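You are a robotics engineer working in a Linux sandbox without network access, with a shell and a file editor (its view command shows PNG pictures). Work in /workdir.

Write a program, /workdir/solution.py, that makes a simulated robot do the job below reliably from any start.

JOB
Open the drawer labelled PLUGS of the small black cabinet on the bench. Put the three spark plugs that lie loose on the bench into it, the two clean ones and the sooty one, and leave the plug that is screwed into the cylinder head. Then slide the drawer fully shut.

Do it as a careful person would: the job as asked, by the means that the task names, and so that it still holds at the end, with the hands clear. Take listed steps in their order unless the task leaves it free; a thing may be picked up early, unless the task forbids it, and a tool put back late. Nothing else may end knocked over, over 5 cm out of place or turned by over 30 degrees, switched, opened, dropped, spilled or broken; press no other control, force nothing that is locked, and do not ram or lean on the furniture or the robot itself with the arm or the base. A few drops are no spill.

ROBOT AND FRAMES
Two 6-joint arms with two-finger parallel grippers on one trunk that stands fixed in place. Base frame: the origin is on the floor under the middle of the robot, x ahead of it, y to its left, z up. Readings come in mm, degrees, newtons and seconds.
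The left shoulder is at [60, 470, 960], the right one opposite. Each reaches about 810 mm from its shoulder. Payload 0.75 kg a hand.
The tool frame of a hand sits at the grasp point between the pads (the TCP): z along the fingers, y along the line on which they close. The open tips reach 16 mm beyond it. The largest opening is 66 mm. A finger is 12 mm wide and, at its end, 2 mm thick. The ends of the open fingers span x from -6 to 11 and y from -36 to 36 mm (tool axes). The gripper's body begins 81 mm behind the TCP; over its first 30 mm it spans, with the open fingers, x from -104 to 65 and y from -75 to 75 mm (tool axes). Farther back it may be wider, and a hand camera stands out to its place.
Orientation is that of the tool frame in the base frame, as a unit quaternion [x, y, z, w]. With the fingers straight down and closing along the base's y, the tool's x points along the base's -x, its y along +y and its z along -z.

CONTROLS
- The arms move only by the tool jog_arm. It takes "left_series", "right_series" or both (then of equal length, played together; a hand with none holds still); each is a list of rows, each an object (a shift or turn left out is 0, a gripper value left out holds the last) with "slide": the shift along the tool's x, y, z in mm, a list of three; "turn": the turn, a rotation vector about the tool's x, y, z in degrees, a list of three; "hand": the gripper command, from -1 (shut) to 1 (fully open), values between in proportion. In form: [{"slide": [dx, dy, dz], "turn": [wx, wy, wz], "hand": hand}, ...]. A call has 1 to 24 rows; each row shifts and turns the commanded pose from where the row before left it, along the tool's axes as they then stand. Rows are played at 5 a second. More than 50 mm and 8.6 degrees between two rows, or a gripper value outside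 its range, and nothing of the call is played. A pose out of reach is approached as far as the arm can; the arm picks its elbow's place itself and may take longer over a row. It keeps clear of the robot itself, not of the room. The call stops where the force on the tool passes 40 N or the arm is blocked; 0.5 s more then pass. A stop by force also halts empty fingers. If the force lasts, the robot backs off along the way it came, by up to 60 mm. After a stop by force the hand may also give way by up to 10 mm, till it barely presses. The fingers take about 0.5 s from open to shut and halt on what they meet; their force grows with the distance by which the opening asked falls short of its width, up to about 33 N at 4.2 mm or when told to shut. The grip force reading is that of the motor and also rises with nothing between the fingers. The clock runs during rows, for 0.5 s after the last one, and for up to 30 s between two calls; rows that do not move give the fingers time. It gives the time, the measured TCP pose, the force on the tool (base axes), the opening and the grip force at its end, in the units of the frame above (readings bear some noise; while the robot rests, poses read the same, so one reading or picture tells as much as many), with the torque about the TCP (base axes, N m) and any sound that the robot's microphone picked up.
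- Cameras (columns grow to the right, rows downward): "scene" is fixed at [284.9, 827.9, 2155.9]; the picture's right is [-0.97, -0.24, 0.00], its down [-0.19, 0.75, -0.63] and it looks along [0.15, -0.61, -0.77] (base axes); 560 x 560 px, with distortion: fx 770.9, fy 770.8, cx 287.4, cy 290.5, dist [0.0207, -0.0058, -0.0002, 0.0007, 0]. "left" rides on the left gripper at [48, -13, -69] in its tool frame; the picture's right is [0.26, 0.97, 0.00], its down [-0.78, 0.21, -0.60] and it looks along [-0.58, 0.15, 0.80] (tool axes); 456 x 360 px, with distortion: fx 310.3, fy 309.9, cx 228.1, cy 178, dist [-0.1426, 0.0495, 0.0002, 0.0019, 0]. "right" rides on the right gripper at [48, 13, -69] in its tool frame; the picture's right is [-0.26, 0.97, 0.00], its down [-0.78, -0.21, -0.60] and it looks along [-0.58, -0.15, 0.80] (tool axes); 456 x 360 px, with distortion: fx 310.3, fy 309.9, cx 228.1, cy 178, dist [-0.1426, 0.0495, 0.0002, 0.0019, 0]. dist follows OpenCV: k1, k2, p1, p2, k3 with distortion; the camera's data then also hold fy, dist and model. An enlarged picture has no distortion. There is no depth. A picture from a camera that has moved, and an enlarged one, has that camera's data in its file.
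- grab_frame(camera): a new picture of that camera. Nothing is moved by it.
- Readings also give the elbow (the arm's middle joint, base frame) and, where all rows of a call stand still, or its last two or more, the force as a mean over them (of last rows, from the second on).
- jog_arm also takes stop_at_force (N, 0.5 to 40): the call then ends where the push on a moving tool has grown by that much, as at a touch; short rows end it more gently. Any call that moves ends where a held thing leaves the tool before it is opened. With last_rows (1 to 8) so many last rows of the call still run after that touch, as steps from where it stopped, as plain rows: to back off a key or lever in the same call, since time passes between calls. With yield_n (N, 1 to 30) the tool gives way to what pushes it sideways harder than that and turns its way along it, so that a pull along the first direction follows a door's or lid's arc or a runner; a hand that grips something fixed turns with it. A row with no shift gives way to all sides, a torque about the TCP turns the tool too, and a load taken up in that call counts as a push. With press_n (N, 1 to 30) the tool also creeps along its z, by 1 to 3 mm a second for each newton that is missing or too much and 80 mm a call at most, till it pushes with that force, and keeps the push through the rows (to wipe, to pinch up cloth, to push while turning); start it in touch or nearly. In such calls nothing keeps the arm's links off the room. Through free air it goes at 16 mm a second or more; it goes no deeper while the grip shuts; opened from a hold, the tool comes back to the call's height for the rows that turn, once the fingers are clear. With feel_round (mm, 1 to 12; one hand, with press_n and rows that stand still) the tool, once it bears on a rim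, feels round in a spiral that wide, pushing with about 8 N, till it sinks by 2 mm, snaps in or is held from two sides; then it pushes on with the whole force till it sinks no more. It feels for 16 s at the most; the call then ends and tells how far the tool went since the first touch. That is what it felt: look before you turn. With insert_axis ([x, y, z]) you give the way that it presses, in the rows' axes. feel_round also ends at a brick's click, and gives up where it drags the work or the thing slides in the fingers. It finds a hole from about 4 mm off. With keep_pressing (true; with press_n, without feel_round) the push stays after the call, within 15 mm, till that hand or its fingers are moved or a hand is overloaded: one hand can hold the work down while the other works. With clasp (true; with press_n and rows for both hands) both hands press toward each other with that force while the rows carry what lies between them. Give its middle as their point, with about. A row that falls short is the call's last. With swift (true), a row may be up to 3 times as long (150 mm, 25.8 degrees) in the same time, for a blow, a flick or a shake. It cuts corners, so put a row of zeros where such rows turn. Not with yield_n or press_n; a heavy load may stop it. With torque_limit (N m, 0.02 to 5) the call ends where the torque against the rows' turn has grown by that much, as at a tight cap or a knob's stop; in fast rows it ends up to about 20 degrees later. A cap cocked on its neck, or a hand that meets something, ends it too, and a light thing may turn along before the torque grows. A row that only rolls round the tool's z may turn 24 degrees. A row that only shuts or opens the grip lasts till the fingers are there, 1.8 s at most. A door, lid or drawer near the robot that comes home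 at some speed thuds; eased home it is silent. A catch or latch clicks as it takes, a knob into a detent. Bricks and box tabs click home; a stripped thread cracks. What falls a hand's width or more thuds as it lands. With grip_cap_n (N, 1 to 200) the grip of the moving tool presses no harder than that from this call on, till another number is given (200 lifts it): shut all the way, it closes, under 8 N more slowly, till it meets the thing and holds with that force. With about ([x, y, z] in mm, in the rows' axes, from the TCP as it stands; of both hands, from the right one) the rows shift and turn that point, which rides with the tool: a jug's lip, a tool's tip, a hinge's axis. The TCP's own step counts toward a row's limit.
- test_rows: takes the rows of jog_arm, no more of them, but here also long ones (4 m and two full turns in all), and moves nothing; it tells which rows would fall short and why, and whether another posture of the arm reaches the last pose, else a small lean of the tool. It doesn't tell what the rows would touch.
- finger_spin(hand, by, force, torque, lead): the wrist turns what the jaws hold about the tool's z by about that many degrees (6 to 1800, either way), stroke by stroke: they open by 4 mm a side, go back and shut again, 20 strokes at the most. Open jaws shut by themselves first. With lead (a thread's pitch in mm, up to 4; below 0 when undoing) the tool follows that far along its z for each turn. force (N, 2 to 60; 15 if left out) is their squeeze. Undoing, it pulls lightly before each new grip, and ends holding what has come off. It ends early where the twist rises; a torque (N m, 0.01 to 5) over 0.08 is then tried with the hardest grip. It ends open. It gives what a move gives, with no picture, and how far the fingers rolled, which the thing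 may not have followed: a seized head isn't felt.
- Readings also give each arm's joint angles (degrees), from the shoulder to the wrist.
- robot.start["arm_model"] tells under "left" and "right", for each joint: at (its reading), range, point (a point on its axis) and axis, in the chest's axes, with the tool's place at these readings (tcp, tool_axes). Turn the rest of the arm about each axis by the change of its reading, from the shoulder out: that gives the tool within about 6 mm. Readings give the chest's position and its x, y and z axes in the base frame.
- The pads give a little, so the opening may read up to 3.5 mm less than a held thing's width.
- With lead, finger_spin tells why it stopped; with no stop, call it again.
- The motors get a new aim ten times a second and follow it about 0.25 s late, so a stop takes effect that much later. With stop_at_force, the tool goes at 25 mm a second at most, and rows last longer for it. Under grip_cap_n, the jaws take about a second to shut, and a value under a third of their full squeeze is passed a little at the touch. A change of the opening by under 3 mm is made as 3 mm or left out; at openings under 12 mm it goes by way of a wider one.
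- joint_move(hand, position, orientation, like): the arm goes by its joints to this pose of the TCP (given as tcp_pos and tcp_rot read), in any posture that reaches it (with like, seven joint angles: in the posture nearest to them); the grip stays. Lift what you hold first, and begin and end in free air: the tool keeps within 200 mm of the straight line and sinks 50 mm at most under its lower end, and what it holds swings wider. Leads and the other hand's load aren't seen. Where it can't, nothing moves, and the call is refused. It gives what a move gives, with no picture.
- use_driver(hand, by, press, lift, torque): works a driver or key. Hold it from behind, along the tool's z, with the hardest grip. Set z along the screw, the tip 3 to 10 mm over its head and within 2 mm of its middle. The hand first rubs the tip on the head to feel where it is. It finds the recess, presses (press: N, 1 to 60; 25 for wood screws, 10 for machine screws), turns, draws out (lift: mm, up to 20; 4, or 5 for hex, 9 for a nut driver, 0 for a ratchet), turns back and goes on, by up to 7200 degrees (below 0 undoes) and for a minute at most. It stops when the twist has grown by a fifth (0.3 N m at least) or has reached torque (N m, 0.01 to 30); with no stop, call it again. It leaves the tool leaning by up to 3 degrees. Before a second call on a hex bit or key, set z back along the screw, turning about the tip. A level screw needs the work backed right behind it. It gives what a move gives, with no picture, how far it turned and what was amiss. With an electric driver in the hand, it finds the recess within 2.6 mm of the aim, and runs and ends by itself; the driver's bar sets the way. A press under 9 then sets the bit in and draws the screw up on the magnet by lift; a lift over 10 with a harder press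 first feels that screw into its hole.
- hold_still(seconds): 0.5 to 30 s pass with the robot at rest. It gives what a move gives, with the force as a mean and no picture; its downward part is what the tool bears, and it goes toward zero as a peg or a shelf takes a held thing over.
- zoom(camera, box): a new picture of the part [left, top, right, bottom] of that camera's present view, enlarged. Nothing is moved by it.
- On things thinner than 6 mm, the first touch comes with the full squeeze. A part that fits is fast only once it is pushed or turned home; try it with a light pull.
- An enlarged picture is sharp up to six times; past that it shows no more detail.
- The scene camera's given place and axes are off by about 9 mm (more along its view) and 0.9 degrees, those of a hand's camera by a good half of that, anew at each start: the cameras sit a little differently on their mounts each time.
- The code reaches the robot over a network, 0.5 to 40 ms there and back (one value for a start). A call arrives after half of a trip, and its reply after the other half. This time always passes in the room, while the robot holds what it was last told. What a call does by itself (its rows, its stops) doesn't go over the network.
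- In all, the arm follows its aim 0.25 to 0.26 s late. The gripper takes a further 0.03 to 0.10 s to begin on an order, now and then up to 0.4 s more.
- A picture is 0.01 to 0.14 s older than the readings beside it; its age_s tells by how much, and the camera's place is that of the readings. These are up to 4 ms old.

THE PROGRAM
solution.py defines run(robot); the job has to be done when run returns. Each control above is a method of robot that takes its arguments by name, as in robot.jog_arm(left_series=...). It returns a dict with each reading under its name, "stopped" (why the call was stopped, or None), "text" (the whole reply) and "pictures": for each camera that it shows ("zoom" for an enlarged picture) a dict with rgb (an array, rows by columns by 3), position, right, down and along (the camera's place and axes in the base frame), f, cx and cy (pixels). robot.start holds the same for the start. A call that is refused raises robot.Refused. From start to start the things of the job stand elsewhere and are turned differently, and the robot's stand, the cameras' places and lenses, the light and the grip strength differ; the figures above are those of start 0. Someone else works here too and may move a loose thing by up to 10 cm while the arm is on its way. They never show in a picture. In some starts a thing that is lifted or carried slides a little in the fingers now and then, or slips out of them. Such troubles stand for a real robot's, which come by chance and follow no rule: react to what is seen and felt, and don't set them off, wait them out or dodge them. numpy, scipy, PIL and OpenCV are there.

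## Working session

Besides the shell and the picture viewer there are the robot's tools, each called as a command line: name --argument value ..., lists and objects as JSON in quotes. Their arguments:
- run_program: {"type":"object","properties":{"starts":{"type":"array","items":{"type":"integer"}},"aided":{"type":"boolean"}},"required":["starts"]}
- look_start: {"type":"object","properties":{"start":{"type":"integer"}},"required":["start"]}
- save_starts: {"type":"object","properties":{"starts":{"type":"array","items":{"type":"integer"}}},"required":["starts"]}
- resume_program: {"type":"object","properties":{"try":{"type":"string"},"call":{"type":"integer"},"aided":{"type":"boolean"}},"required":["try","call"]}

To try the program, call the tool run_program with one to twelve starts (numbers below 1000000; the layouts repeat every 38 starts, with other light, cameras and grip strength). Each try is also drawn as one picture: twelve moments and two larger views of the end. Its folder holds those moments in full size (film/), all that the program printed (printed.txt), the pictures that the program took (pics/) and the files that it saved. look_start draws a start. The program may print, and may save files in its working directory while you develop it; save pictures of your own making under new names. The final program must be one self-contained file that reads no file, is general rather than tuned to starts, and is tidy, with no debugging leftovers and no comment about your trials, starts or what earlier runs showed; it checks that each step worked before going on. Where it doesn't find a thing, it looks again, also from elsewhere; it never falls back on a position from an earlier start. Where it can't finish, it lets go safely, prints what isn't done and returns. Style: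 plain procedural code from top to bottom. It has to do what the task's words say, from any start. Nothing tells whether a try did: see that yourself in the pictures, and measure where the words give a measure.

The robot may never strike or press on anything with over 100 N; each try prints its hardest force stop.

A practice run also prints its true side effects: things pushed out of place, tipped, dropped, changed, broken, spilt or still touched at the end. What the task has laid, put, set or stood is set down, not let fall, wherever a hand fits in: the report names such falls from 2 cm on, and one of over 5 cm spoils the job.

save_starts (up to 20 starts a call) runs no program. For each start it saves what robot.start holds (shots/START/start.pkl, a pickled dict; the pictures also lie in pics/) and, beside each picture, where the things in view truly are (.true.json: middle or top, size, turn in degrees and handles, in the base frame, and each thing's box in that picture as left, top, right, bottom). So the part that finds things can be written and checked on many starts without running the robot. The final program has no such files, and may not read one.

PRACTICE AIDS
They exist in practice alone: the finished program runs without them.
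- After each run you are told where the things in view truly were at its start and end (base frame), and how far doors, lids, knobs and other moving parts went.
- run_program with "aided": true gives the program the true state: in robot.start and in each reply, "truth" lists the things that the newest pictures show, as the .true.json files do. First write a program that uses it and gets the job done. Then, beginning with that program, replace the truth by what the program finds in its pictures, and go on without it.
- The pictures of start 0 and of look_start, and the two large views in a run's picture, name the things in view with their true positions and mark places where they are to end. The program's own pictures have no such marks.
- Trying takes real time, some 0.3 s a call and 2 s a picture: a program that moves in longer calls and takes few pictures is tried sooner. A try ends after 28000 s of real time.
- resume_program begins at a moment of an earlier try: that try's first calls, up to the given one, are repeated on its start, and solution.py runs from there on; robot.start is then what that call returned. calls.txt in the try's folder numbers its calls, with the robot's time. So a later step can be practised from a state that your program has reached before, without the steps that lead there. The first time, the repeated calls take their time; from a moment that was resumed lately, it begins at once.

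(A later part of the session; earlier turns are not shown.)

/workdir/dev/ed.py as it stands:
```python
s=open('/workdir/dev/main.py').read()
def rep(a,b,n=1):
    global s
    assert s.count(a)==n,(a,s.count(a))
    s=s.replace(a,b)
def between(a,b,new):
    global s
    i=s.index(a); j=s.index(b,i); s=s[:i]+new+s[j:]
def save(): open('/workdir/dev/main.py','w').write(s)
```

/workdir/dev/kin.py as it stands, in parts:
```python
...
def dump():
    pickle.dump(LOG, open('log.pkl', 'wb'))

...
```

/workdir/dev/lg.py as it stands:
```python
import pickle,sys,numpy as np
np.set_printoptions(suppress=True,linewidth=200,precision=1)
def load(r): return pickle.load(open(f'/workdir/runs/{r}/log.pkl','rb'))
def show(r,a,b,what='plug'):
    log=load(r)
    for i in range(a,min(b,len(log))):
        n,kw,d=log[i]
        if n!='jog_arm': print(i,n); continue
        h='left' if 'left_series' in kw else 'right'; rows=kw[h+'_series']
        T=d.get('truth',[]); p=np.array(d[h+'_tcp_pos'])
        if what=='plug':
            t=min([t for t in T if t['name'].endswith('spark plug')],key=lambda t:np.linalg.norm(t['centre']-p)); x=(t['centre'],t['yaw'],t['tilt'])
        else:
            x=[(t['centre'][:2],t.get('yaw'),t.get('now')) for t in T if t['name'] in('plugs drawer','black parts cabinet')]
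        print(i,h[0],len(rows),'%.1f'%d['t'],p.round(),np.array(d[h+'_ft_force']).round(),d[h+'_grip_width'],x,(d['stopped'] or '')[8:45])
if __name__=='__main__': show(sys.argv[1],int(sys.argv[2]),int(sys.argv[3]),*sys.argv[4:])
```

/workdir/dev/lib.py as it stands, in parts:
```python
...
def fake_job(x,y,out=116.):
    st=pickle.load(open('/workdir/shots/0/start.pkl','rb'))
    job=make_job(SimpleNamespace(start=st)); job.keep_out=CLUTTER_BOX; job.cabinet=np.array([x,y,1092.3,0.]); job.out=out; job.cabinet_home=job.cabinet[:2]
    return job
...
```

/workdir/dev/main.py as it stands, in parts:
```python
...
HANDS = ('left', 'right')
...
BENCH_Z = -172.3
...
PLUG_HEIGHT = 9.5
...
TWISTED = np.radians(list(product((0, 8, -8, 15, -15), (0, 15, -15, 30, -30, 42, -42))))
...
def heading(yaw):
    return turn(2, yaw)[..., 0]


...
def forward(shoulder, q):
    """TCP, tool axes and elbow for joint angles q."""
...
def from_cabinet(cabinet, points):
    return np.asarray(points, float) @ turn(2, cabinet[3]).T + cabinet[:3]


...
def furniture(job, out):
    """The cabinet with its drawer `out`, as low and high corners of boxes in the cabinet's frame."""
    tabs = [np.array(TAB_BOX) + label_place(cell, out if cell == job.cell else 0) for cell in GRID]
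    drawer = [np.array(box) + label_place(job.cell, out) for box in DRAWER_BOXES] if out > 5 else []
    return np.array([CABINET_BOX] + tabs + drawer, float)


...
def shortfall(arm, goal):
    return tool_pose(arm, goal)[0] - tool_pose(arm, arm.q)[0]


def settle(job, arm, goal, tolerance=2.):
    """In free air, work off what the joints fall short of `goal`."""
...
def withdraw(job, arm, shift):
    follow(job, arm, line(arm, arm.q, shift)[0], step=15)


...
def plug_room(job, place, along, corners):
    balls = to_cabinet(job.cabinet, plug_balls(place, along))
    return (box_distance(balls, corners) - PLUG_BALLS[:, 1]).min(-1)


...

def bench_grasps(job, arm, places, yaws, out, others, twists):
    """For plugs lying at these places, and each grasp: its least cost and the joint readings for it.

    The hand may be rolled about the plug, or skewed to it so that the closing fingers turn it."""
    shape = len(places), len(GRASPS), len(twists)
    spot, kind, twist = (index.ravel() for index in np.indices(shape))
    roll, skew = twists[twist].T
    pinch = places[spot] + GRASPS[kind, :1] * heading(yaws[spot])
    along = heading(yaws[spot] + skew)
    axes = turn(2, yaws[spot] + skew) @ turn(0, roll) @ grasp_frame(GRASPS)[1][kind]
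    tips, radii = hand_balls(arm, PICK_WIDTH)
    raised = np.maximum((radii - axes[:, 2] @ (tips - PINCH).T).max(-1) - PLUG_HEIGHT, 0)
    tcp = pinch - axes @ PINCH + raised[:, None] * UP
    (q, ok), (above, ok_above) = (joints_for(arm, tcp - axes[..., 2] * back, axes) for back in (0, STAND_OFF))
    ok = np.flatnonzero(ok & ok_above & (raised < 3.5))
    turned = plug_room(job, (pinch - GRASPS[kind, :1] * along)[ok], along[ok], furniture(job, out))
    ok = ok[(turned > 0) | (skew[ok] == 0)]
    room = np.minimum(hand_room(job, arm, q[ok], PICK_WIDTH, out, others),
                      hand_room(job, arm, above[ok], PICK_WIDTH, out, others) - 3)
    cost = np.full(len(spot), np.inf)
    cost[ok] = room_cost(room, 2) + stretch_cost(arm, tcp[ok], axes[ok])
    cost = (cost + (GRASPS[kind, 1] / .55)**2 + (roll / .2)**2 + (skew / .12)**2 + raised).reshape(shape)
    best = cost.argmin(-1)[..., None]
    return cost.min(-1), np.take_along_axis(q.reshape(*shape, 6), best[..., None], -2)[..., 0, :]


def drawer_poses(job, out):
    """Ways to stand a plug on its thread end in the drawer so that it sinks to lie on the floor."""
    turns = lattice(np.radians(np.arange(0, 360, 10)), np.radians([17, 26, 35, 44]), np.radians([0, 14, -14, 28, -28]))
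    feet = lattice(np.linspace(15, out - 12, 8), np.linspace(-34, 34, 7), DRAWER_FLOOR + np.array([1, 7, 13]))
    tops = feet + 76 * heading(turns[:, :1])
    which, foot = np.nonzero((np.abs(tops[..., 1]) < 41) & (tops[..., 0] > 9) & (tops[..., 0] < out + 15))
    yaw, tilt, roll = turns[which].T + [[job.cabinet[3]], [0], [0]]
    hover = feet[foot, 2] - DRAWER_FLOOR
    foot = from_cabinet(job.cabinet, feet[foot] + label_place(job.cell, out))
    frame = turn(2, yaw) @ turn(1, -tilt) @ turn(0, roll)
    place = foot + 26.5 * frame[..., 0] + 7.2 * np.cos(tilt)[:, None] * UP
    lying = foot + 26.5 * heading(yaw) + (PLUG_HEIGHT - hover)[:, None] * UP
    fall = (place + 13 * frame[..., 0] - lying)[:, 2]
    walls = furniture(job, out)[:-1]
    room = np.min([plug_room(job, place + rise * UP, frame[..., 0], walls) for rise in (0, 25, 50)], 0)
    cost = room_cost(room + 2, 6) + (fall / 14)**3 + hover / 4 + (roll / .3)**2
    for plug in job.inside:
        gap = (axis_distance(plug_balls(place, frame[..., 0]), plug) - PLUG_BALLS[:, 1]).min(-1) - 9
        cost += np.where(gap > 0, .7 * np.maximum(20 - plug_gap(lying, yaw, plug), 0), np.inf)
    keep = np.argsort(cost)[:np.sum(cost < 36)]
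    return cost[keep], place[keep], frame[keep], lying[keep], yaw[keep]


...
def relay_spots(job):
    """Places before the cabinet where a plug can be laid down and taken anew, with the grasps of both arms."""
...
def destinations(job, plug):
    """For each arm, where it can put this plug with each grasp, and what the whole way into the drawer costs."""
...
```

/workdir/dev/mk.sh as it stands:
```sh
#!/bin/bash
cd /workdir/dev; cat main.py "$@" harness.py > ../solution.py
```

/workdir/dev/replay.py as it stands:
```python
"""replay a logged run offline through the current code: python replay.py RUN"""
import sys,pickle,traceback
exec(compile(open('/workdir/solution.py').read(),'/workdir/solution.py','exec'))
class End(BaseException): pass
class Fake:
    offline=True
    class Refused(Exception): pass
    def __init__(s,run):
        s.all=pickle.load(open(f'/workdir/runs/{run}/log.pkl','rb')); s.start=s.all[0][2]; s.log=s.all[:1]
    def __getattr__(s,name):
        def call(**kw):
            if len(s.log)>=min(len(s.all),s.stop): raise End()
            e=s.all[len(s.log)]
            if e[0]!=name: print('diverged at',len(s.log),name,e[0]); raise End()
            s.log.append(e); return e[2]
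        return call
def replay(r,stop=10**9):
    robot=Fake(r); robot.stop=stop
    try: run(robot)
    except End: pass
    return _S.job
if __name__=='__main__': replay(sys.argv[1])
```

run_program --starts '[8,9,10,11,13,14,15,16,17,18]' --aided true

```text
start 8: the program ran to its end; ended at 473 s after 198 calls; force stops 0; side effects: none; picture: runs/020_start8/film.png
truly, at the start (base frame, mm): plugs drawer middle [645.0, 116.0, 1073.0], slid to 0.0 (shut 0.0, open 121.0); spark plug middle [518.0, -222.0, 930.0], turned -64.0 degrees; sooty spark plug middle [576.0, 372.0, 930.0], turned 123.0 degrees; spark plug middle [595.0, 257.0, 930.0], turned 23.0 degrees
truly, at the end (base frame, mm): plugs drawer middle [652.0, 115.0, 1073.0], slid to 0.0 (shut 0.0, open 121.0)
truly, parts that move: plugs drawer slides from 0 (shut) to 121 (open) mm: 0 at the start, 0 to 120.9 on the way, 0 at the end; nuts drawer slides from 0 (shut) to 121 (open) mm: 0 at the start, 0 to 0 on the way, 0 at the end; needles drawer slides from 0 (shut) to 121 (open) mm: 0 at the start, 0 to 0 on the way, 0 at the end; fuses drawer slides from 0 (shut) to 121 (open) mm: 0 at the start, 0 to 0 on the way, 0 at the end; gaskets drawer slides from 0 (shut) to 121 (open) mm: 0 at the start, 0 to 0 on the way, 0 at the end; clips drawer slides from 0 (shut) to 121 (open) mm: 0 at the start, 0 to 0 on the way, 0 at the end; floats drawer slides from 0 (shut) to 121 (open) mm: 0 at the start, 0 to 0 on the way, 0 at the end; springs drawer slides from 0 (shut) to 121 (open) mm: 0 at the start, 0 to 0 on the way, 0 at the end
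[ 580.  115. 1095.]
49 r [ -62 -328] 295 c38 [ -84 -120] !54 a plug is not where it was
60 r [-118 -398] 295 c36 [-106 -120] ok
out 121.7 [ 0. -0.]
101 l [-110 -122] 3 c13 IN ok seen 1
121 l [  8 133] 24 c13 IN ok seen 2
148 l [  8 245] 122 c16 IN ok seen 3
out 0.1 [ 7. -1.]

start 9: the program ran to its end; ended at 496 s after 202 calls; force stops 0; side effects: none; picture: runs/020_start9/film.png
truly, at the start (base frame, mm): plugs drawer middle [645.0, 116.0, 1073.0], slid to 0.0 (shut 0.0, open 121.0); spark plug middle [465.0, -191.0, 930.0], turned -111.0 degrees; sooty spark plug middle [566.0, 417.0, 930.0], turned 148.0 degrees; spark plug middle [601.0, 323.0, 930.0], turned 163.0 degrees
truly, at the end (base frame, mm): plugs drawer middle [652.0, 114.0, 1073.0], slid to 0.0 (shut 0.0, open 121.0); spark plug middle [676.0, 120.0, 1072.0], turned 120.0 degrees
truly, parts that move: plugs drawer slides from 0 (shut) to 121 (open) mm: 0 at the start, 0 to 120.4 on the way, 0 at the end; nuts drawer slides from 0 (shut) to 121 (open) mm: 0 at the start, 0 to 0 on the way, 0 at the end; needles drawer slides from 0 (shut) to 121 (open) mm: 0 at the start, 0 to 0 on the way, 0 at the end; fuses drawer slides from 0 (shut) to 121 (open) mm: 0 at the start, 0 to 0 on the way, 0 at the end; gaskets drawer slides from 0 (shut) to 121 (open) mm: 0 at the start, 0 to 0 on the way, 0 at the end; clips drawer slides from 0 (shut) to 121 (open) mm: 0 at the start, 0 to 0 on the way, 0 at the end; floats drawer slides from 0 (shut) to 121 (open) mm: 0 at the start, 0 to 0 on the way, 0 at the end; springs drawer slides from 0 (shut) to 121 (open) mm: 0 at the start, 0 to 0 on the way, 0 at the end
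[ 580.  113. 1094.]
53 r [-108 -296] 250 c40 [ -84 -120] !58 a plug is not where it was
64 r [ -70 -358] 251 c40 [ -84 -120] ok
out 120.3 [-0.  0.]
110 l [ -82 -121] 180 c16 IN ok seen 1
131 l [ 37 204] 163 c15 IN ok seen 2
155 l [  1 296] 151 c10 IN ok seen 3
out 0.3 [ 7. -2.]

start 10: the program ran to its end; ended at 437 s after 175 calls; force stops 0; side effects: none; picture: runs/020_start10/film.png
truly, at the start (base frame, mm): plugs drawer middle [645.0, 116.0, 1073.0], slid to 0.0 (shut 0.0, open 121.0); spark plug middle [467.0, -251.0, 930.0], turned -114.0 degrees; sooty spark plug middle [658.0, 233.0, 930.0], turned -92.0 degrees; spark plug middle [598.0, 361.0, 930.0], turned -34.0 degrees
truly, at the end (base frame, mm): plugs drawer middle [654.0, 115.0, 1073.0], slid to 0.0 (shut 0.0, open 121.0)
truly, parts that move: plugs drawer slides from 0 (shut) to 121 (open) mm: 0 at the start, 0 to 119.2 on the way, 0 at the end; nuts drawer slides from 0 (shut) to 121 (open) mm: 0 at the start, 0 to 0 on the way, 0 at the end; fuses drawer slides from 0 (shut) to 121 (open) mm: 0 at the start, 0 to 0 on the way, 0 at the end; needles drawer slides from 0 (shut) to 121 (open) mm: 0 at the start, 0 to 0 on the way, 0 at the end; gaskets drawer slides from 0 (shut) to 121 (open) mm: 0 at the start, 0 to 0 on the way, 0 at the end; clips drawer slides from 0 (shut) to 121 (open) mm: 0 at the start, 0 to 0 on the way, 0 at the end; floats drawer slides from 0 (shut) to 121 (open) mm: 0 at the start, 0 to 0 on the way, 0 at the end; springs drawer slides from 0 (shut) to 121 (open) mm: 0 at the start, 0 to 0 on the way, 0 at the end
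[ 571.  124. 1092.]
49 r [-108 -355] 250 c34 [ -85 -204] ok
out 120.4 [ 0. -0.]
93 l [ 83 129] 271 c30 IN ok seen 1
113 l [ -79 -202] 159 c26 IN ok seen 2
133 l [ 13 251] 326 c11 IN ok seen 3
out 0.0 [ 8. -1.]

start 11: the program ran to its end; ended at 471 s after 204 calls; force stops 0; side effects: none; picture: runs/020_start11/film.png
truly, at the start (base frame, mm): plugs drawer middle [645.0, 116.0, 1073.0], slid to 0.0 (shut 0.0, open 121.0); spark plug middle [534.0, -201.0, 930.0], turned 62.0 degrees; sooty spark plug middle [671.0, 364.0, 930.0], turned 81.0 degrees; spark plug middle [596.0, 372.0, 930.0], turned 129.0 degrees
truly, at the end (base frame, mm): plugs drawer middle [650.0, 114.0, 1073.0], slid to 0.0 (shut 0.0, open 121.0); sooty spark plug middle [661.0, 91.0, 1072.0], turned -8.0 degrees
truly, parts that move: plugs drawer slides from 0 (shut) to 121 (open) mm: 0 at the start, 0 to 120.9 on the way, 0 at the end; nuts drawer slides from 0 (shut) to 121 (open) mm: 0 at the start, 0 to 0 on the way, 0 at the end; needles drawer slides from 0 (shut) to 121 (open) mm: 0 at the start, 0 to 0 on the way, 0 at the end; fuses drawer slides from 0 (shut) to 121 (open) mm: 0 at the start, 0 to 0 on the way, 0 at the end; gaskets drawer slides from 0 (shut) to 121 (open) mm: 0 at the start, 0 to 0 on the way, 0 at the end; clips drawer slides from 0 (shut) to 121 (open) mm: 0 at the start, 0 to 0 on the way, 0 at the end; floats drawer slides from 0 (shut) to 121 (open) mm: 0 at the start, 0 to 0 on the way, 0 at the end; springs drawer slides from 0 (shut) to 121 (open) mm: 0 at the start, 0 to 0 on the way, 0 at the end
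[ 577.  108. 1092.]
55 r [ -48 -329] 62 c36 [-106 -120] !59 a plug is not where it was
65 r [-101 -318] 68 c36 [-106 -120] ok
out 120.6 [-1.  1.]
113 l [ 96 234] 80 c34 IN ok seen 1
137 l [-106 -119] 0 c21 IN ok seen 2
160 l [ 28 245] 127 c14 IN ok seen 3
out 0.2 [ 6. -2.]

start 13: the program ran to its end; ended at 459 s after 206 calls; force stops 0; side effects: none; picture: runs/020_start13/film.png
truly, at the start (base frame, mm): plugs drawer middle [645.0, 116.0, 1073.0], slid to 0.0 (shut 0.0, open 121.0); spark plug middle [598.0, -193.0, 930.0], turned -12.0 degrees; bench drawers drawer7 top [656.0, 116.0, 1062.0], turned -90.0 degrees; sooty spark plug middle [509.0, 436.0, 930.0], turned -139.0 degrees; spark plug middle [603.0, 282.0, 930.0], turned 43.0 degrees
truly, at the end (base frame, mm): plugs drawer middle [653.0, 117.0, 1073.0], slid to 0.0 (shut 0.0, open 121.0); bench drawers drawer7 top [665.0, 117.0, 1062.0], turned -91.0 degrees; spark plug middle [671.0, 122.0, 1072.0], turned -12.0 degrees
truly, parts that move: plugs drawer slides from 0 (shut) to 121 (open) mm: 0 at the start, 0 to 120.9 on the way, 0 at the end; nuts drawer slides from 0 (shut) to 121 (open) mm: 0 at the start, 0 to 0 on the way, 0 at the end; needles drawer slides from 0 (shut) to 121 (open) mm: 0 at the start, 0 to 0 on the way, 0 at the end; fuses drawer slides from 0 (shut) to 121 (open) mm: 0 at the start, 0 to 0 on the way, 0 at the end; gaskets drawer slides from 0 (shut) to 121 (open) mm: 0 at the start, 0 to 0 on the way, 0 at the end; clips drawer slides from 0 (shut) to 121 (open) mm: 0 at the start, 0 to 0 on the way, 0 at the end; floats drawer slides from 0 (shut) to 121 (open) mm: 0 at the start, 0 to 0 on the way, 0 at the end; springs drawer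 slides from 0 (shut) to 121 (open) mm: 0 at the start, 0 to 0 on the way, 0 at the end
[ 575.  114. 1093.]
62 r [   9 -307] 347 c57 [-106 -120] ok
out 121.2 [-0.  1.]
107 l [-104 -124] 3 c12 IN ok seen 1
134 l [ 16 156] 41 c12 IN ok seen 2
161 l [-60 326] 222 c17 IN ok seen 3
out 0.0 [8. 2.]

start 14: the program ran to its end; ended at 589 s after 245 calls; force stops 0; side effects: none; picture: runs/020_start14/film.png
truly, at the start (base frame, mm): plugs drawer middle [695.0, -84.0, 1073.0], slid to 0.0 (shut 0.0, open 121.0); spark plug middle [515.0, -333.0, 930.0], turned -61.0 degrees; sooty spark plug middle [658.0, 305.0, 930.0], turned 142.0 degrees; spark plug middle [632.0, 192.0, 930.0], turned 112.0 degrees; nuts drawer middle [695.0, -296.0, 1073.0], slid to 0.0 (shut 0.0, open 121.0)
truly, at the end (base frame, mm): plugs drawer middle [698.0, -83.0, 1073.0], slid to 0.0 (shut 0.0, open 121.0); spark plug middle [692.0, -52.0, 1072.0], turned -17.0 degrees; nuts drawer middle [696.0, -295.0, 1073.0], slid to 0.0 (shut 0.0, open 121.0)
truly, parts that move: plugs drawer slides from 0 (shut) to 121 (open) mm: 0 at the start, 0 to 116.3 on the way, 0 at the end; nuts drawer slides from 0 (shut) to 121 (open) mm: 0 at the start, 0 to 0 on the way, 0 at the end; fuses drawer slides from 0 (shut) to 121 (open) mm: 0 at the start, 0 to 0 on the way, 0 at the end; clips drawer slides from 0 (shut) to 121 (open) mm: 0 at the start, 0 to 0 on the way, 0 at the end; springs drawer slides from 0 (shut) to 121 (open) mm: 0 at the start, 0 to 0 on the way, 0 at the end; needles drawer slides from 0 (shut) to 121 (open) mm: 0 at the start, 0 to 0 on the way, 0 at the end; floats drawer slides from 0 (shut) to 121 (open) mm: 0 at the start, 0 to 0 on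 the way, 0 at the end; jets drawer slides from 0 (shut) to 121 (open) mm: 0 at the start, 0 to 0 on the way, 0 at the end
[ 627.  -79. 1095.]
46 l [  8 263] 109 c59 [-85 124] !54 SLIP
61 l [ 39 379] 141 c61 [-85 124] ok
80 r [-82 121] 201 c41 [ -87 -392] ok
101 l [ 32 209] 290 c80 [-105  116] ok
119 r [-105  109] 25 c42 [-106 -120] ok
out 116.3 [-4. -1.]
156 r [-106 -118] 5 c16 IN ok seen 1
178 r [-115 -238] 298 c19 IN ok seen 2
200 r [ -85 -390] 219 c26 IN ok seen 3
out 0.4 [2. 1.]

start 15: the program ran to its end; ended at 662 s after 277 calls; force stops 0; side effects: none; picture: runs/020_start15/film.png
truly, at the start (base frame, mm): plugs drawer middle [645.0, -84.0, 1073.0], slid to 0.0 (shut 0.0, open 121.0); spark plug middle [548.0, -479.0, 930.0], turned -56.0 degrees; sooty spark plug middle [493.0, 190.0, 930.0], turned 47.0 degrees; spark plug middle [637.0, 182.0, 930.0], turned 8.0 degrees; nuts drawer middle [645.0, -296.0, 1073.0], slid to 0.0 (shut 0.0, open 121.0); needles drawer middle [645.0, -295.0, 1009.0], slid to 0.0 (shut 0.0, open 121.0); gaskets drawer middle [645.0, -295.0, 945.0], slid to 0.0 (shut 0.0, open 121.0); screwdriver middle [690.0, 426.0, 931.0], turned -90.0 degrees
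truly, at the end (base frame, mm): plugs drawer middle [647.0, -83.0, 1073.0], slid to 0.0 (shut 0.0, open 121.0); spark plug middle [645.0, -64.0, 1072.0], turned 13.0 degrees; nuts drawer middle [646.0, -295.0, 1073.0], slid to 0.0 (shut 0.0, open 121.0); needles drawer middle [646.0, -295.0, 1009.0], slid to 0.0 (shut 0.0, open 121.0); gaskets drawer middle [646.0, -295.0, 945.0], slid to 0.0 (shut 0.0, open 121.0)
truly, parts that move: plugs drawer slides from 0 (shut) to 121 (open) mm: 0 at the start, 0 to 117.1 on the way, 0 at the end; nuts drawer slides from 0 (shut) to 121 (open) mm: 0 at the start, 0 to 0 on the way, 0 at the end; needles drawer slides from 0 (shut) to 121 (open) mm: 0 at the start, 0 to 0 on the way, 0 at the end; gaskets drawer slides from 0 (shut) to 121 (open) mm: 0 at the start, 0 to 0 on the way, 0 at the end; fuses drawer slides from 0 (shut) to 121 (open) mm: 0 at the start, 0 to 0 on the way, 0 at the end; clips drawer slides from 0 (shut) to 121 (open) mm: -0 at the start, -0 to -0 on the way, 0 at the end; springs drawer slides from 0 (shut) to 121 (open) mm: 0 at the start, 0 to 0 on the way, 0 at the end; floats drawer slides from 0 (shut) to 121 (open) mm: 0 at the start, 0 to 0 on the way, 0 at the end
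[ 577.  -86. 1095.]
48 l [-89 265] 48 c46 [-85 164] ok
70 r [-82 162] 201 c31 [ -91 -110] ok
96 l [ 50 268] 4 c57 [-105  156] ok
119 r [-107  152] 26 c39 [-103 -288] !131 the fingers missed the ceramic
141 r [-103  149] 28 c39 [-103 -288] ok
out 117.6 [-5. -1.]
182 r [-103 -286] 46 c8 IN ok seen 1
206 r [ -84 -104] 245 c12 IN ok seen 2
227 r [ -35 -383] 302 c11 IN ok seen 3
out 0.3 [1. 2.]

start 16: the program ran to its end; ended at 559 s after 241 calls; force stops 0; side effects: none; picture: runs/020_start16/film.png
truly, at the start (base frame, mm): plugs drawer middle [645.0, 116.0, 1073.0], slid to 0.0 (shut 0.0, open 121.0); spark plug middle [480.0, -215.0, 930.0], turned -116.0 degrees; sooty spark plug middle [554.0, 231.0, 930.0], turned -141.0 degrees; spark plug middle [666.0, 333.0, 930.0], turned -90.0 degrees
truly, at the end (base frame, mm): plugs drawer middle [653.0, 115.0, 1073.0], slid to 0.0 (shut 0.0, open 121.0)
truly, parts that move: plugs drawer slides from 0 (shut) to 121 (open) mm: 0 at the start, 0 to 118.8 on the way, 0 at the end; nuts drawer slides from 0 (shut) to 121 (open) mm: 0 at the start, 0 to 0 on the way, 0 at the end; needles drawer slides from 0 (shut) to 121 (open) mm: 0 at the start, 0 to 0 on the way, 0 at the end; fuses drawer slides from 0 (shut) to 121 (open) mm: 0 at the start, 0 to 0 on the way, 0 at the end; gaskets drawer slides from 0 (shut) to 121 (open) mm: 0 at the start, 0 to 0 on the way, 0 at the end; clips drawer slides from 0 (shut) to 121 (open) mm: -0 at the start, -0 to -0 on the way, 0 at the end; floats drawer slides from 0 (shut) to 121 (open) mm: 0 at the start, 0 to 0 on the way, 0 at the end; springs drawer slides from 0 (shut) to 121 (open) mm: 0 at the start, 0 to 0 on the way, 0 at the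 end
[ 583.  117. 1095.]
48 r [ -92 -320] 246 c40 [ -85 -204] ok
out 119.6 [-1.  0.]
94 l [ 87 229] 274 c31 IN ok seen 1
119 l [ -84 -204] 158 c28 IN !124 a plug is not where it was
131 r [ -58 -280] 161 c46 [ -83 -205] ok
151 l [ -84 -205] 155 c27 IN ok seen 2
177 l [-12 122] 219 c20 IN !190 the fingers missed the ceramic
196 l [ -9 122] 233 c17 IN ok seen 3
out 0.1 [8. 0.]

start 17: the program ran to its end; ended at 439 s after 181 calls; force stops 0; side effects: none; picture: runs/020_start17/film.png
truly, at the start (base frame, mm): plugs drawer middle [645.0, 116.0, 1073.0], slid to 0.0 (shut 0.0, open 121.0); spark plug middle [564.0, -195.0, 930.0], turned 11.0 degrees; sooty spark plug middle [560.0, 347.0, 930.0], turned -179.0 degrees; spark plug middle [570.0, 295.0, 930.0], turned 151.0 degrees
truly, at the end (base frame, mm): plugs drawer middle [652.0, 115.0, 1073.0], slid to 0.0 (shut 0.0, open 121.0)
truly, parts that move: plugs drawer slides from 0 (shut) to 121 (open) mm: 0 at the start, 0 to 119.9 on the way, 0 at the end; nuts drawer slides from 0 (shut) to 121 (open) mm: 0 at the start, 0 to 0 on the way, 0 at the end; needles drawer slides from 0 (shut) to 121 (open) mm: 0 at the start, 0 to 0 on the way, 0 at the end; fuses drawer slides from 0 (shut) to 121 (open) mm: 0 at the start, 0 to 0 on the way, 0 at the end; gaskets drawer slides from 0 (shut) to 121 (open) mm: 0 at the start, 0 to 0 on the way, 0 at the end; clips drawer slides from 0 (shut) to 121 (open) mm: -0 at the start, -0 to -0 on the way, 0 at the end; floats drawer slides from 0 (shut) to 121 (open) mm: 0 at the start, 0 to 0 on the way, 0 at the end; springs drawer slides from 0 (shut) to 121 (open) mm: 0 at the start, 0 to 0 on the way, 0 at the end
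[ 582.  117. 1094.]
51 r [ -26 -315] 9 c36 [-106 -120] ok
out 119.0 [-1. -0.]
93 l [-110 -119] 0 c13 IN ok seen 1
116 l [ -2 232] 182 c17 IN ok seen 2
136 l [  7 175] 154 c14 IN ok seen 3
out 0.1 [ 6. -1.]

start 18: the program ran to its end; ended at 600 s after 253 calls; force stops 0; side effects: none; picture: runs/020_start18/film.png
truly, at the start (base frame, mm): plugs drawer middle [645.0, -34.0, 1073.0], slid to 0.0 (shut 0.0, open 121.0); spark plug middle [518.0, -184.0, 930.0], turned -72.0 degrees; sooty spark plug middle [499.0, 155.0, 930.0], turned -10.0 degrees; spark plug middle [588.0, 100.0, 930.0], turned -125.0 degrees; nuts drawer middle [645.0, -246.0, 1073.0], slid to 0.0 (shut 0.0, open 121.0); needles drawer middle [645.0, -245.0, 1009.0], slid to 0.0 (shut 0.0, open 121.0); additive bottle cap middle [740.0, -480.0, 1129.0], turned -90.0 degrees
truly, at the end (base frame, mm): plugs drawer middle [652.0, -33.0, 1073.0], slid to 0.0 (shut 0.0, open 121.0); spark plug middle [632.0, -35.0, 1072.0], turned -11.0 degrees; nuts drawer middle [648.0, -245.0, 1073.0], slid to 0.0 (shut 0.0, open 121.0); additive bottle cap middle [740.0, -480.0, 1129.0], turned -90.0 degrees; needles drawer middle [648.0, -245.0, 1009.0], slid to 0.0 (shut 0.0, open 121.0)
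truly, parts that move: plugs drawer slides from 0 (shut) to 121 (open) mm: 0 at the start, 0 to 120.2 on the way, 0 at the end; nuts drawer slides from 0 (shut) to 121 (open) mm: 0 at the start, 0 to 0 on the way, 0 at the end; needles drawer slides from 0 (shut) to 121 (open) mm: 0 at the start, 0 to 0 on the way, 0 at the end; fuses drawer slides from 0 (shut) to 121 (open) mm: 0 at the start, 0 to 0 on the way, 0 at the end; clips drawer slides from 0 (shut) to 121 (open) mm: 0 at the start, 0 to 0 on the way, 0 at the end; springs drawer slides from 0 (shut) to 121 (open) mm: 0 at the start, 0 to 0 on the way, 0 at the end; floats drawer slides from 0 (shut) to 121 (open) mm: 0 at the start, 0 to 0 on the way, 0 at the end; gaskets drawer slides from 0 (shut) to 121 (open) mm: 0 at the start, 0 to 0 on the way, 0 at the end
[ 575.  -34. 1097.]
49 l [ 17 147] 238 c73 [-80 316] ok
out 120.7 [-1. -0.]
94 r [ -61 -138] 289 c28 IN !107 the fingers missed the ceramic
114 r [ -64 -137] 306 c26 IN !125 SLIP
134 r [ -69 -162] 306 c21 IN !148 SLIP
158 r [ -60 -218] 315 c29 IN ok seen 1
184 l [-90 192] 349 c29 IN ok seen 2
209 l [-81 315] 18 c40 IN ok seen 3
out 0.3 [7. 2.]
```

```bash
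cd /workdir/dev && cp main.py old/main_v1.py; for a in "020_start15 124 132" "020_start16 183 191" "020_start18 100 108" "020_start18 120 126" "020_start18 143 149"; do echo $a; python lg.py $a | grep -v "grab_frame\|hold_still"; done
```

```text
020_start15 124 132
125 r 13 327.3 [479.  74. 950.] [-14. -23.  -2.] 34.0 ([482.0, 77.0, 930.0], 23.0, 0) 
126 r 2 328.2 [480.  74. 945.] [-15. -23.  -2.] 34.0 ([482.0, 77.0, 930.0], 23.0, 0) 
127 r 5 329.7 [485.  76. 937.] [-15. -21.   0.] 34.0 ([482.0, 77.0, 930.0], 23.0, 0) 
128 r 3 331.1 [486.  77. 938.] [-13. -21.   0.] 14.3 ([482.0, 74.0, 930.0], 24.0, 1) 
129 r 3 333.2 [487.  76. 938.] [3. 7. 2.] 34.3 ([482.0, 73.0, 930.0], 24.0, 0) 
130 r 14 336.5 [449.  58. 976.] [14. 23. -1.] 34.3 ([482.0, 73.0, 930.0], 24.0, 0) 
020_start16 183 191
183 l 2 455.5 [541. 231. 954.] [23. -7.  0.] 34.0 ([554.0, 231.0, 930.0], -141.0, 0) 
184 l 2 456.4 [543. 232. 956.] [ 5. -2. -6.] 34.0 ([554.0, 231.0, 930.0], -141.0, 0) 
185 l 2 457.4 [542. 231. 958.] [-0.  1. -7.] 34.0 ([554.0, 231.0, 930.0], -141.0, 0) 
186 l 9 459.7 [543. 226. 950.] [-5.  2.  2.] 34.0 ([554.0, 231.0, 930.0], -141.0, 0) 
187 l 3 461.2 [542. 225. 952.] [-1.  0.  6.] 0.0 ([558.0, 230.0, 929.0], -132.0, 7) 
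188 l 3 462.6 [542. 226. 949.] [-7.  3.  1.] 34.0 ([560.0, 230.0, 930.0], -126.0, 0) 
189 l 10 465.1 [ 534.  242. 1006.] [15. -5. -1.] 34.0 ([560.0, 230.0, 930.0], -126.0, 0) 
020_start18 100 108
100 r 2 254.4 [ 516. -196.  950.] [-16. -11.  -4.] 33.6 ([518.0, -184.0, 930.0], -72.0, 0) 
101 r 2 255.4 [ 515. -196.  948.] [17. 12.  1.] 33.6 ([518.0, -184.0, 930.0], -72.0, 0) 
102 r 2 256.3 [ 516. -197.  950.] [13. 10. -2.] 33.6 ([518.0, -184.0, 930.0], -72.0, 0) 
103 r 8 258.4 [ 521. -198.  947.] [2. 2. 7.] 33.6 ([518.0, -184.0, 930.0], -72.0, 0) 
104 r 3 259.9 [ 521. -199.  949.] [0. 1. 7.] 0.0 ([517.0, -184.0, 929.0], -53.0, 12) 
105 r 3 261.2 [ 521. -199.  946.] [-2. -3.  3.] 33.9 ([517.0, -182.0, 930.0], -55.0, 0) 
106 r 9 263.6 [ 502. -198. 1003.] [ 1. -0. -9.] 33.9 ([517.0, -182.0, 930.0], -55.0, 0) 
020_start18 120 126
120 r 2 304.6 [ 520. -192.  952.] [-3. -4.  3.] 33.9 ([517.0, -182.0, 930.0], -55.0, 0) 
121 r 5 306.1 [ 524. -192.  942.] [3. 2. 6.] 33.9 ([517.0, -182.0, 930.0], -55.0, 0) 
122 r 3 307.4 [ 524. -193.  941.] [-1. -1.  4.] 11.0 ([519.0, -181.0, 930.0], -53.0, 1) 
123 r 7 309.3 [ 504. -192.  990.] [ 0. -1. -8.] 0.0 ([513.0, -202.0, 938.0], -59.0, 34) 
124 r 24 310.2 [ 504. -192.  991.] [6. 4. 4.] 0.0 ([514.0, -206.0, 930.0], -57.0, 60) in row 1 (right hand): the held thing
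020_start18 143 149
143 r 2 356.0 [ 511. -211.  951.] [16. 11.  0.] 33.9 ([514.0, -206.0, 930.0], -57.0, 60) 
144 r 2 356.9 [ 510. -211.  952.] [17. 10. -2.] 33.9 ([514.0, -206.0, 930.0], -57.0, 60) 
145 r 8 359.1 [ 515. -213.  946.] [-4. -2.  3.] 33.9 ([514.0, -206.0, 930.0], -57.0, 60) 
146 r 3 360.4 [ 516. -213.  945.] [5. 3. 6.] 11.0 ([515.0, -205.0, 930.0], -53.0, 60) 
147 r 10 363.5 [ 515. -212. 1002.] [4. 3. 3.] 0.0 ([523.0, -260.0, 930.0], -43.0, 120) in row 10 (right hand): the held thin
```

```bash
cd /workdir/dev && cat > t27.py <<'E'
import sys
R=sys.argv[1:]
sys.argv=sys.argv[:1]
exec(open('replay.py').read().replace("if __name__=='__main__': replay(sys.argv[1])",""))
_f=follow; D=[]; E=[]
def follow(job,arm,path,step=35.,rest=1):
    q0=arm.q.copy(); _f(job,arm,path,step,rest)
    D.append((cur,arm.name,arm.q.copy(),arm.aim.copy(),arm.way.copy(),q0,step,rest,np.array(path[-1]),arm.held is not None,sys._getframe(1).f_code.co_name))
_d=descend
def descend(job,arm,q,w):
    _d(job,arm,q,w); E.append((cur,sys._getframe(1).f_code.co_name,shortfall(arm,q)))
print=lambda *a,**k:None
for cur in R: replay(cur)
pickle.dump((D,E),open('/workdir/tmp/lag%s.pkl'%R[0],'wb'))
E
(python t27.py 020_start8 020_start16 020_start14 020_start10 & python t27.py 020_start18 020_start15 020_start9 020_start11; wait) | cat
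cat > t28.py <<'E'
from lib import *
D=[];E=[]
for f in ('8','18'):
    d,e=pickle.load(open(f'/workdir/tmp/lag020_start{f}.pkl','rb')); D+=d; E+=e
for k in ('pick_up','put_down','pinch_tab'):
    S=np.array([e[2] for e in E if e[1]==k]); print(k,len(S),'rms',np.sqrt((S**2).mean(0)),'z sorted',np.sort(S[:,2]).round().astype(int))
for r in sorted({d[0] for d in D}):
  for h in HANDS:
    X=[d for d in D if d[0]==r and d[1]==h and d[10] not in('drag_tab',) and d[6]>5]
    q,aim,way,q0=(np.array([d[i] for d in X]) for i in (2,3,4,5))
    load=.012*np.linalg.norm(forward(np.zeros(3),q)[0][:,:2],axis=1)
    res=np.degrees(q-aim); o=[]
    for j in range(6):
        m=np.abs(q-q0)[:,j]>.02
        A=np.c_[load,way[:,j]*load][m] if j==1 else np.c_[np.ones(len(q)),way[:,j]][m]
        c=np.linalg.lstsq(A,res[m,j],rcond=None)[0]
        o.append('%5.2f %5.2f (%.2f)'%(*c,np.std(res[m,j]-A@c)))
    print(r[4:],h[0],len(X),' | '.join(o))
E
python t28.py
```

```text
pick_up 45 rms [0.83 1.06 2.34] z sorted [-8 -6 -5 -5 -5 -5 -4 -3 -2 -2 -2 -2 -1 -1 -1 -1 -1 -1 -1 -1 -1 -1  0  0  0  0  0  0  0  0  0  0  0  0  0  0  0  0  0  1  1  1  1  1  2]
put_down 39 rms [0.92 1.14 2.69] z sorted [-7 -5 -5 -5 -5 -4 -4 -4 -3 -3 -2 -2 -2 -1 -1 -1 -1 -1 -1 -1 -1 -1 -1  0  0  0  0  0  0  0  0  0  0  1  1  1  2  3  6]
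pinch_tab 16 rms [0.82 0.83 0.95] z sorted [-3 -1 -1 -1 -1 -1  0  0  0  0  0  1  1  1  1  1]
start10 l 50 -0.18 -0.11 (0.22) |  0.18 -0.16 (0.24) |  0.00 -0.30 (0.30) |  0.50 -0.21 (0.45) |  0.21 -0.18 (0.25) | -0.16 -0.12 (0.36)
start10 r 21  0.15 -0.16 (0.12) |  0.17 -0.14 (0.25) | -0.09 -0.35 (0.21) | -0.23 -0.09 (0.21) |  0.09 -0.17 (0.21) |  0.03 -0.11 (0.25)
start11 l 63 -0.11 -0.12 (0.19) |  0.17 -0.15 (0.32) |  0.12 -0.38 (0.57) |  0.39 -0.17 (0.20) |  0.19 -0.27 (0.32) |  0.01 -0.14 (0.28)
start11 r 31  0.10 -0.14 (0.20) |  0.16 -0.17 (0.40) |  0.26 -0.40 (0.41) | -0.33 -0.06 (0.50) |  0.07 -0.30 (0.36) | -0.08 -0.05 (0.50)
start14 l 34  0.00 -0.07 (0.23) |  0.10 -0.13 (0.59) |  0.01 -0.17 (0.50) |  0.13 -0.22 (0.62) |  0.11 -0.12 (0.35) | -0.20 -0.31 (0.43)
start14 r 80 -0.04 -0.13 (0.18) |  0.23 -0.15 (0.36) | -0.41 -0.32 (0.52) |  0.12 -0.18 (0.36) |  0.33 -0.18 (0.43) | -0.30 -0.09 (0.34)
start15 l 37  0.07 -0.04 (0.28) |  0.19 -0.17 (0.30) | -0.02 -0.26 (0.42) |  0.04 -0.10 (0.27) |  0.21 -0.19 (0.25) |  0.13 -0.14 (0.30)
start15 r 102  0.04 -0.12 (0.21) |  0.18 -0.17 (0.36) | -0.36 -0.26 (0.50) | -0.43 -0.17 (0.38) |  0.44 -0.15 (0.39) | -0.01 -0.15 (0.45)
start16 l 82 -0.08 -0.11 (0.23) |  0.22 -0.17 (0.33) | -0.55 -0.23 (0.74) |  0.36 -0.12 (0.23) |  0.50 -0.07 (0.45) |  0.02 -0.14 (0.34)
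start16 r 32  0.02 -0.13 (0.20) |  0.14 -0.16 (0.32) |  0.22 -0.52 (0.33) | -0.40 -0.18 (0.28) | -0.01 -0.23 (0.26) |  0.01 -0.14 (0.23)
start18 l 44 -0.03 -0.07 (0.15) |  0.18 -0.16 (0.28) | -0.12 -0.31 (0.43) |  0.08 -0.24 (0.32) |  0.32 -0.26 (0.28) |  0.07 -0.12 (0.39)
start18 r 71 -0.02  0.00 (0.32) |  0.11 -0.15 (0.52) | -0.15 -0.26 (0.50) | -0.20 -0.04 (0.47) |  0.19 -0.24 (0.39) | -0.12 -0.03 (0.46)
start8 l 66 -0.18 -0.10 (0.16) |  0.18 -0.16 (0.28) | -0.08 -0.41 (0.41) |  0.35 -0.18 (0.29) |  0.26 -0.19 (0.27) |  0.06 -0.15 (0.34)
start8 r 25  0.04 -0.23 (0.16) |  0.20 -0.13 (0.32) | -0.45 -0.22 (0.63) | -0.33 -0.19 (0.24) |  0.12 -0.16 (0.31) | -0.08 -0.15 (0.38)
start9 l 61 -0.08 -0.09 (0.21) |  0.17 -0.17 (0.32) | -0.22 -0.43 (0.54) |  0.32 -0.19 (0.32) |  0.48 -0.13 (0.40) |  0.11 -0.09 (0.34)
start9 r 26  0.03 -0.16 (0.16) |  0.18 -0.15 (0.38) |  0.09 -0.26 (0.73) | -0.19 -0.21 (0.31) | -0.20 -0.36 (0.30) | -0.02 -0.09 (0.42)
```

```bash
cd /workdir/dev && python - <<'E'
exec(open('/workdir/dev/ed.py').read())
between("def descend(","def withdraw(",'''def descend(job, arm, q, way_out):
    """Come in to q from the end of its way out. Errors are worked off just before it; a hand that hangs is urged on."""
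    follow(job, arm, way_out[-2::-1], step=12)
    settle(job, arm, way_out[0], 1.5)
    trim = arm.trim
    for _ in range(3):
        follow(job, arm, [q], step=5, rest=2)
        if shortfall(arm, q)[2] > -2.5:
            break
        arm.trim = arm.trim + .8 * (q - arm.q)
    arm.trim = trim


''')
save()
E
./mk.sh; cat > t29.py <<'E'
"""map of infeasible plug poses"""
from lib import *
for x,y in ((575,116),(575,-84),(625,-84),(575,-34),(625,-134),(575,-184))[int(sys.argv[1])::2]:
    job=fake_job(x,y,0.); job.spots=relay_spots(job)
    goals=destinations(job,SimpleNamespace(place=job.cabinet[:3]))
    print('cabinet',x,y)
    ys=np.arange(440,-541,-20.)-y
    for px in (130,100,70,40,10,-20,-35,-50,-80,-110,-140):
        row=''
        yaws=np.radians(np.arange(0,360,45)+7.)
        for py in ys:
            c=from_cabinet(job.cabinet,[px,py,BENCH_Z+PLUG_HEIGHT]); places=c-11*heading(yaws)
            ok=plug_room(job,places,heading(yaws),furniture(job,0))>0
            if not ok.any(): row+='#'; continue
            best=np.full(8,np.inf)
            for n,arm in job.arms.items():
                if abs(c[1]-arm.shoulder[1])>620: continue
                cost,q=bench_grasps(job,arm,places,yaws,0.,[],TWISTED)
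                for g in goals[n]:
                    if not g.final: best=np.minimum(best,cost[:,g.kind]+g.cost)
            k=(np.isinf(best)&ok).sum(); row+='.' if k==0 else str(k)
        print('%4d'%px,row,flush=True)
E
(timeout 570 python t29.py 0 > ../tmp/o0.txt & timeout 570 python t29.py 1 > ../tmp/o1.txt; wait); cat ../tmp/o0.txt ../tmp/o1.txt
```

```text
cabinet 575 116
 130 5555555556662##################2665555555555555555
 100 .........1221##################121................
  70 ...........11##################11.................
  40 ............1##################11.................
  10 ............1##################...................
 -20 .............22####2####2####11...................
 -35 ................231.143211331.....................
 -50 ..................................................
 -80 ..................................................
-110 ..................................................
-140 ..................................................
cabinet 625 -84
 130 55555555555666888888882##################266555555
 100 .............2556888882##################121......
  70 ................3558882##################.21......
  40 ..................25572##################.1.......
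  10 ....................253##################1........
 -20 .....................1.42####2####2####11.........
 -35 .......................1213311.33211331...........
 -50 ..................................................
 -80 ..................................................
-110 ..................................................
-140 ..................................................
cabinet 625 -134
 130 55555555555666888888888862#################2466555
 100 .............2556888888862#################2221...
  70 ................3558888862#################222....
  40 ..................25578862#################22.....
  10 ....................244542#################1......
 -20 .....................1.1134####21###12####2.......
 -35 ........................112.342111321..33.........
 -50 ..................................................
 -80 ..................................................
-110 ..................................................
-140 ..................................................
cabinet 575 -84
 130 55555555555555566678882##################266555555
 100 .................255682##################121......
  70 ...................2352##################.1.......
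  40 ....................121##################.........
  10 ......................2##################.........
 -20 .......................22####2####2####11.........
 -35 ..........................231..33211331...........
 -50 ..................................................
 -80 ..................................................
-110 ..................................................
-140 ..................................................
cabinet 575 -34
 130 555555555555555666762#################246655555555
 100 .................2552#################2221........
  70 ..................222#################211.........
  40 ...................22#################21..........
  10 ....................2#################1...........
 -20 .....................3####21###12####2............
 -35 .......................342111321..33..............
 -50 ..................................................
 -80 ..................................................
-110 ..................................................
-140 ..................................................
cabinet 575 -184
 130 5555555555555556667888888882##################2665
 100 .................25568888882##################121.
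  70 ...................235587782##################.2..
  40 .....................1344562##################....
  10 ........................1123##################1...
 -20 .........................1..42####2####2####11....
 -35 ...............................331..33211331......
 -50 ..................................................
 -80 ..................................................
-110 ..................................................
-140 ..................................................
```

```bash
cd /workdir/dev && cat > t30.py <<'E'
"""map of infeasible plug poses with wider twists"""
from lib import *
src=open('main.py').read(); src=src[src.index('def bench_grasps('):src.index('def drawer_poses(')]
exec(src.replace('raised < 3.5','raised < 11'))
TW=np.radians(list(product((0, 12, -12, 24, -24, 36,-36), (0, 15, -15, 30, -30, 42, -42))))
for x,y in ((625,-84),(575,116))[int(sys.argv[1])::2]:
    job=fake_job(x,y,0.); job.spots=relay_spots(job)
    goals=destinations(job,SimpleNamespace(place=job.cabinet[:3]))
    print('cabinet',x,y)
    ys=np.arange(440,-541,-20.)-y
    for px in (100,70,40,10,-12,-20,-28,-35,-50):
        row=''
        yaws=np.radians(np.arange(0,360,45)+7.)
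        for py in ys:
            c=from_cabinet(job.cabinet,[px,py,BENCH_Z+PLUG_HEIGHT]); places=c-11*heading(yaws)
            ok=plug_room(job,places,heading(yaws),furniture(job,0))>0
            if not ok.any(): row+='#'; continue
            best=np.full(8,np.inf)
            for n,arm in job.arms.items():
                if abs(c[1]-arm.shoulder[1])>620: continue
                cost,q=bench_grasps(job,arm,places,yaws,0.,[],TW)
                for g in goals[n]:
                    if not g.final: best=np.minimum(best,cost[:,g.kind]+g.cost)
            k=(np.isinf(best)&ok).sum(); row+='.' if k==0 else str(k)
        print('%4d'%px,row,flush=True)
E
(timeout 570 python t30.py 0 > ../tmp/o0.txt & timeout 570 python t30.py 1 > ../tmp/o1.txt; wait); cat ../tmp/o0.txt ../tmp/o1.txt
```

```text
cabinet 625 -84
 100 ................3578882##################1........
  70 ..................25582##################.........
  40 .....................52##################.........
  10 ......................1##################.........
 -12 .......................21####2####2####12.........
 -20 .......................22####1####1####...........
 -28 .........................31111121.113#.1..........
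 -35 ..........................22...22....1............
 -50 ..................................................
cabinet 575 116
 100 .............##################1..................
  70 .............##################...................
  40 .............##################...................
  10 ............1##################...................
 -12 .............11####2####2####12...................
 -20 .............22####1####1####.....................
 -28 ...............31111121.113#.1....................
 -35 ................22...22....1......................
 -50 ..................................................
```

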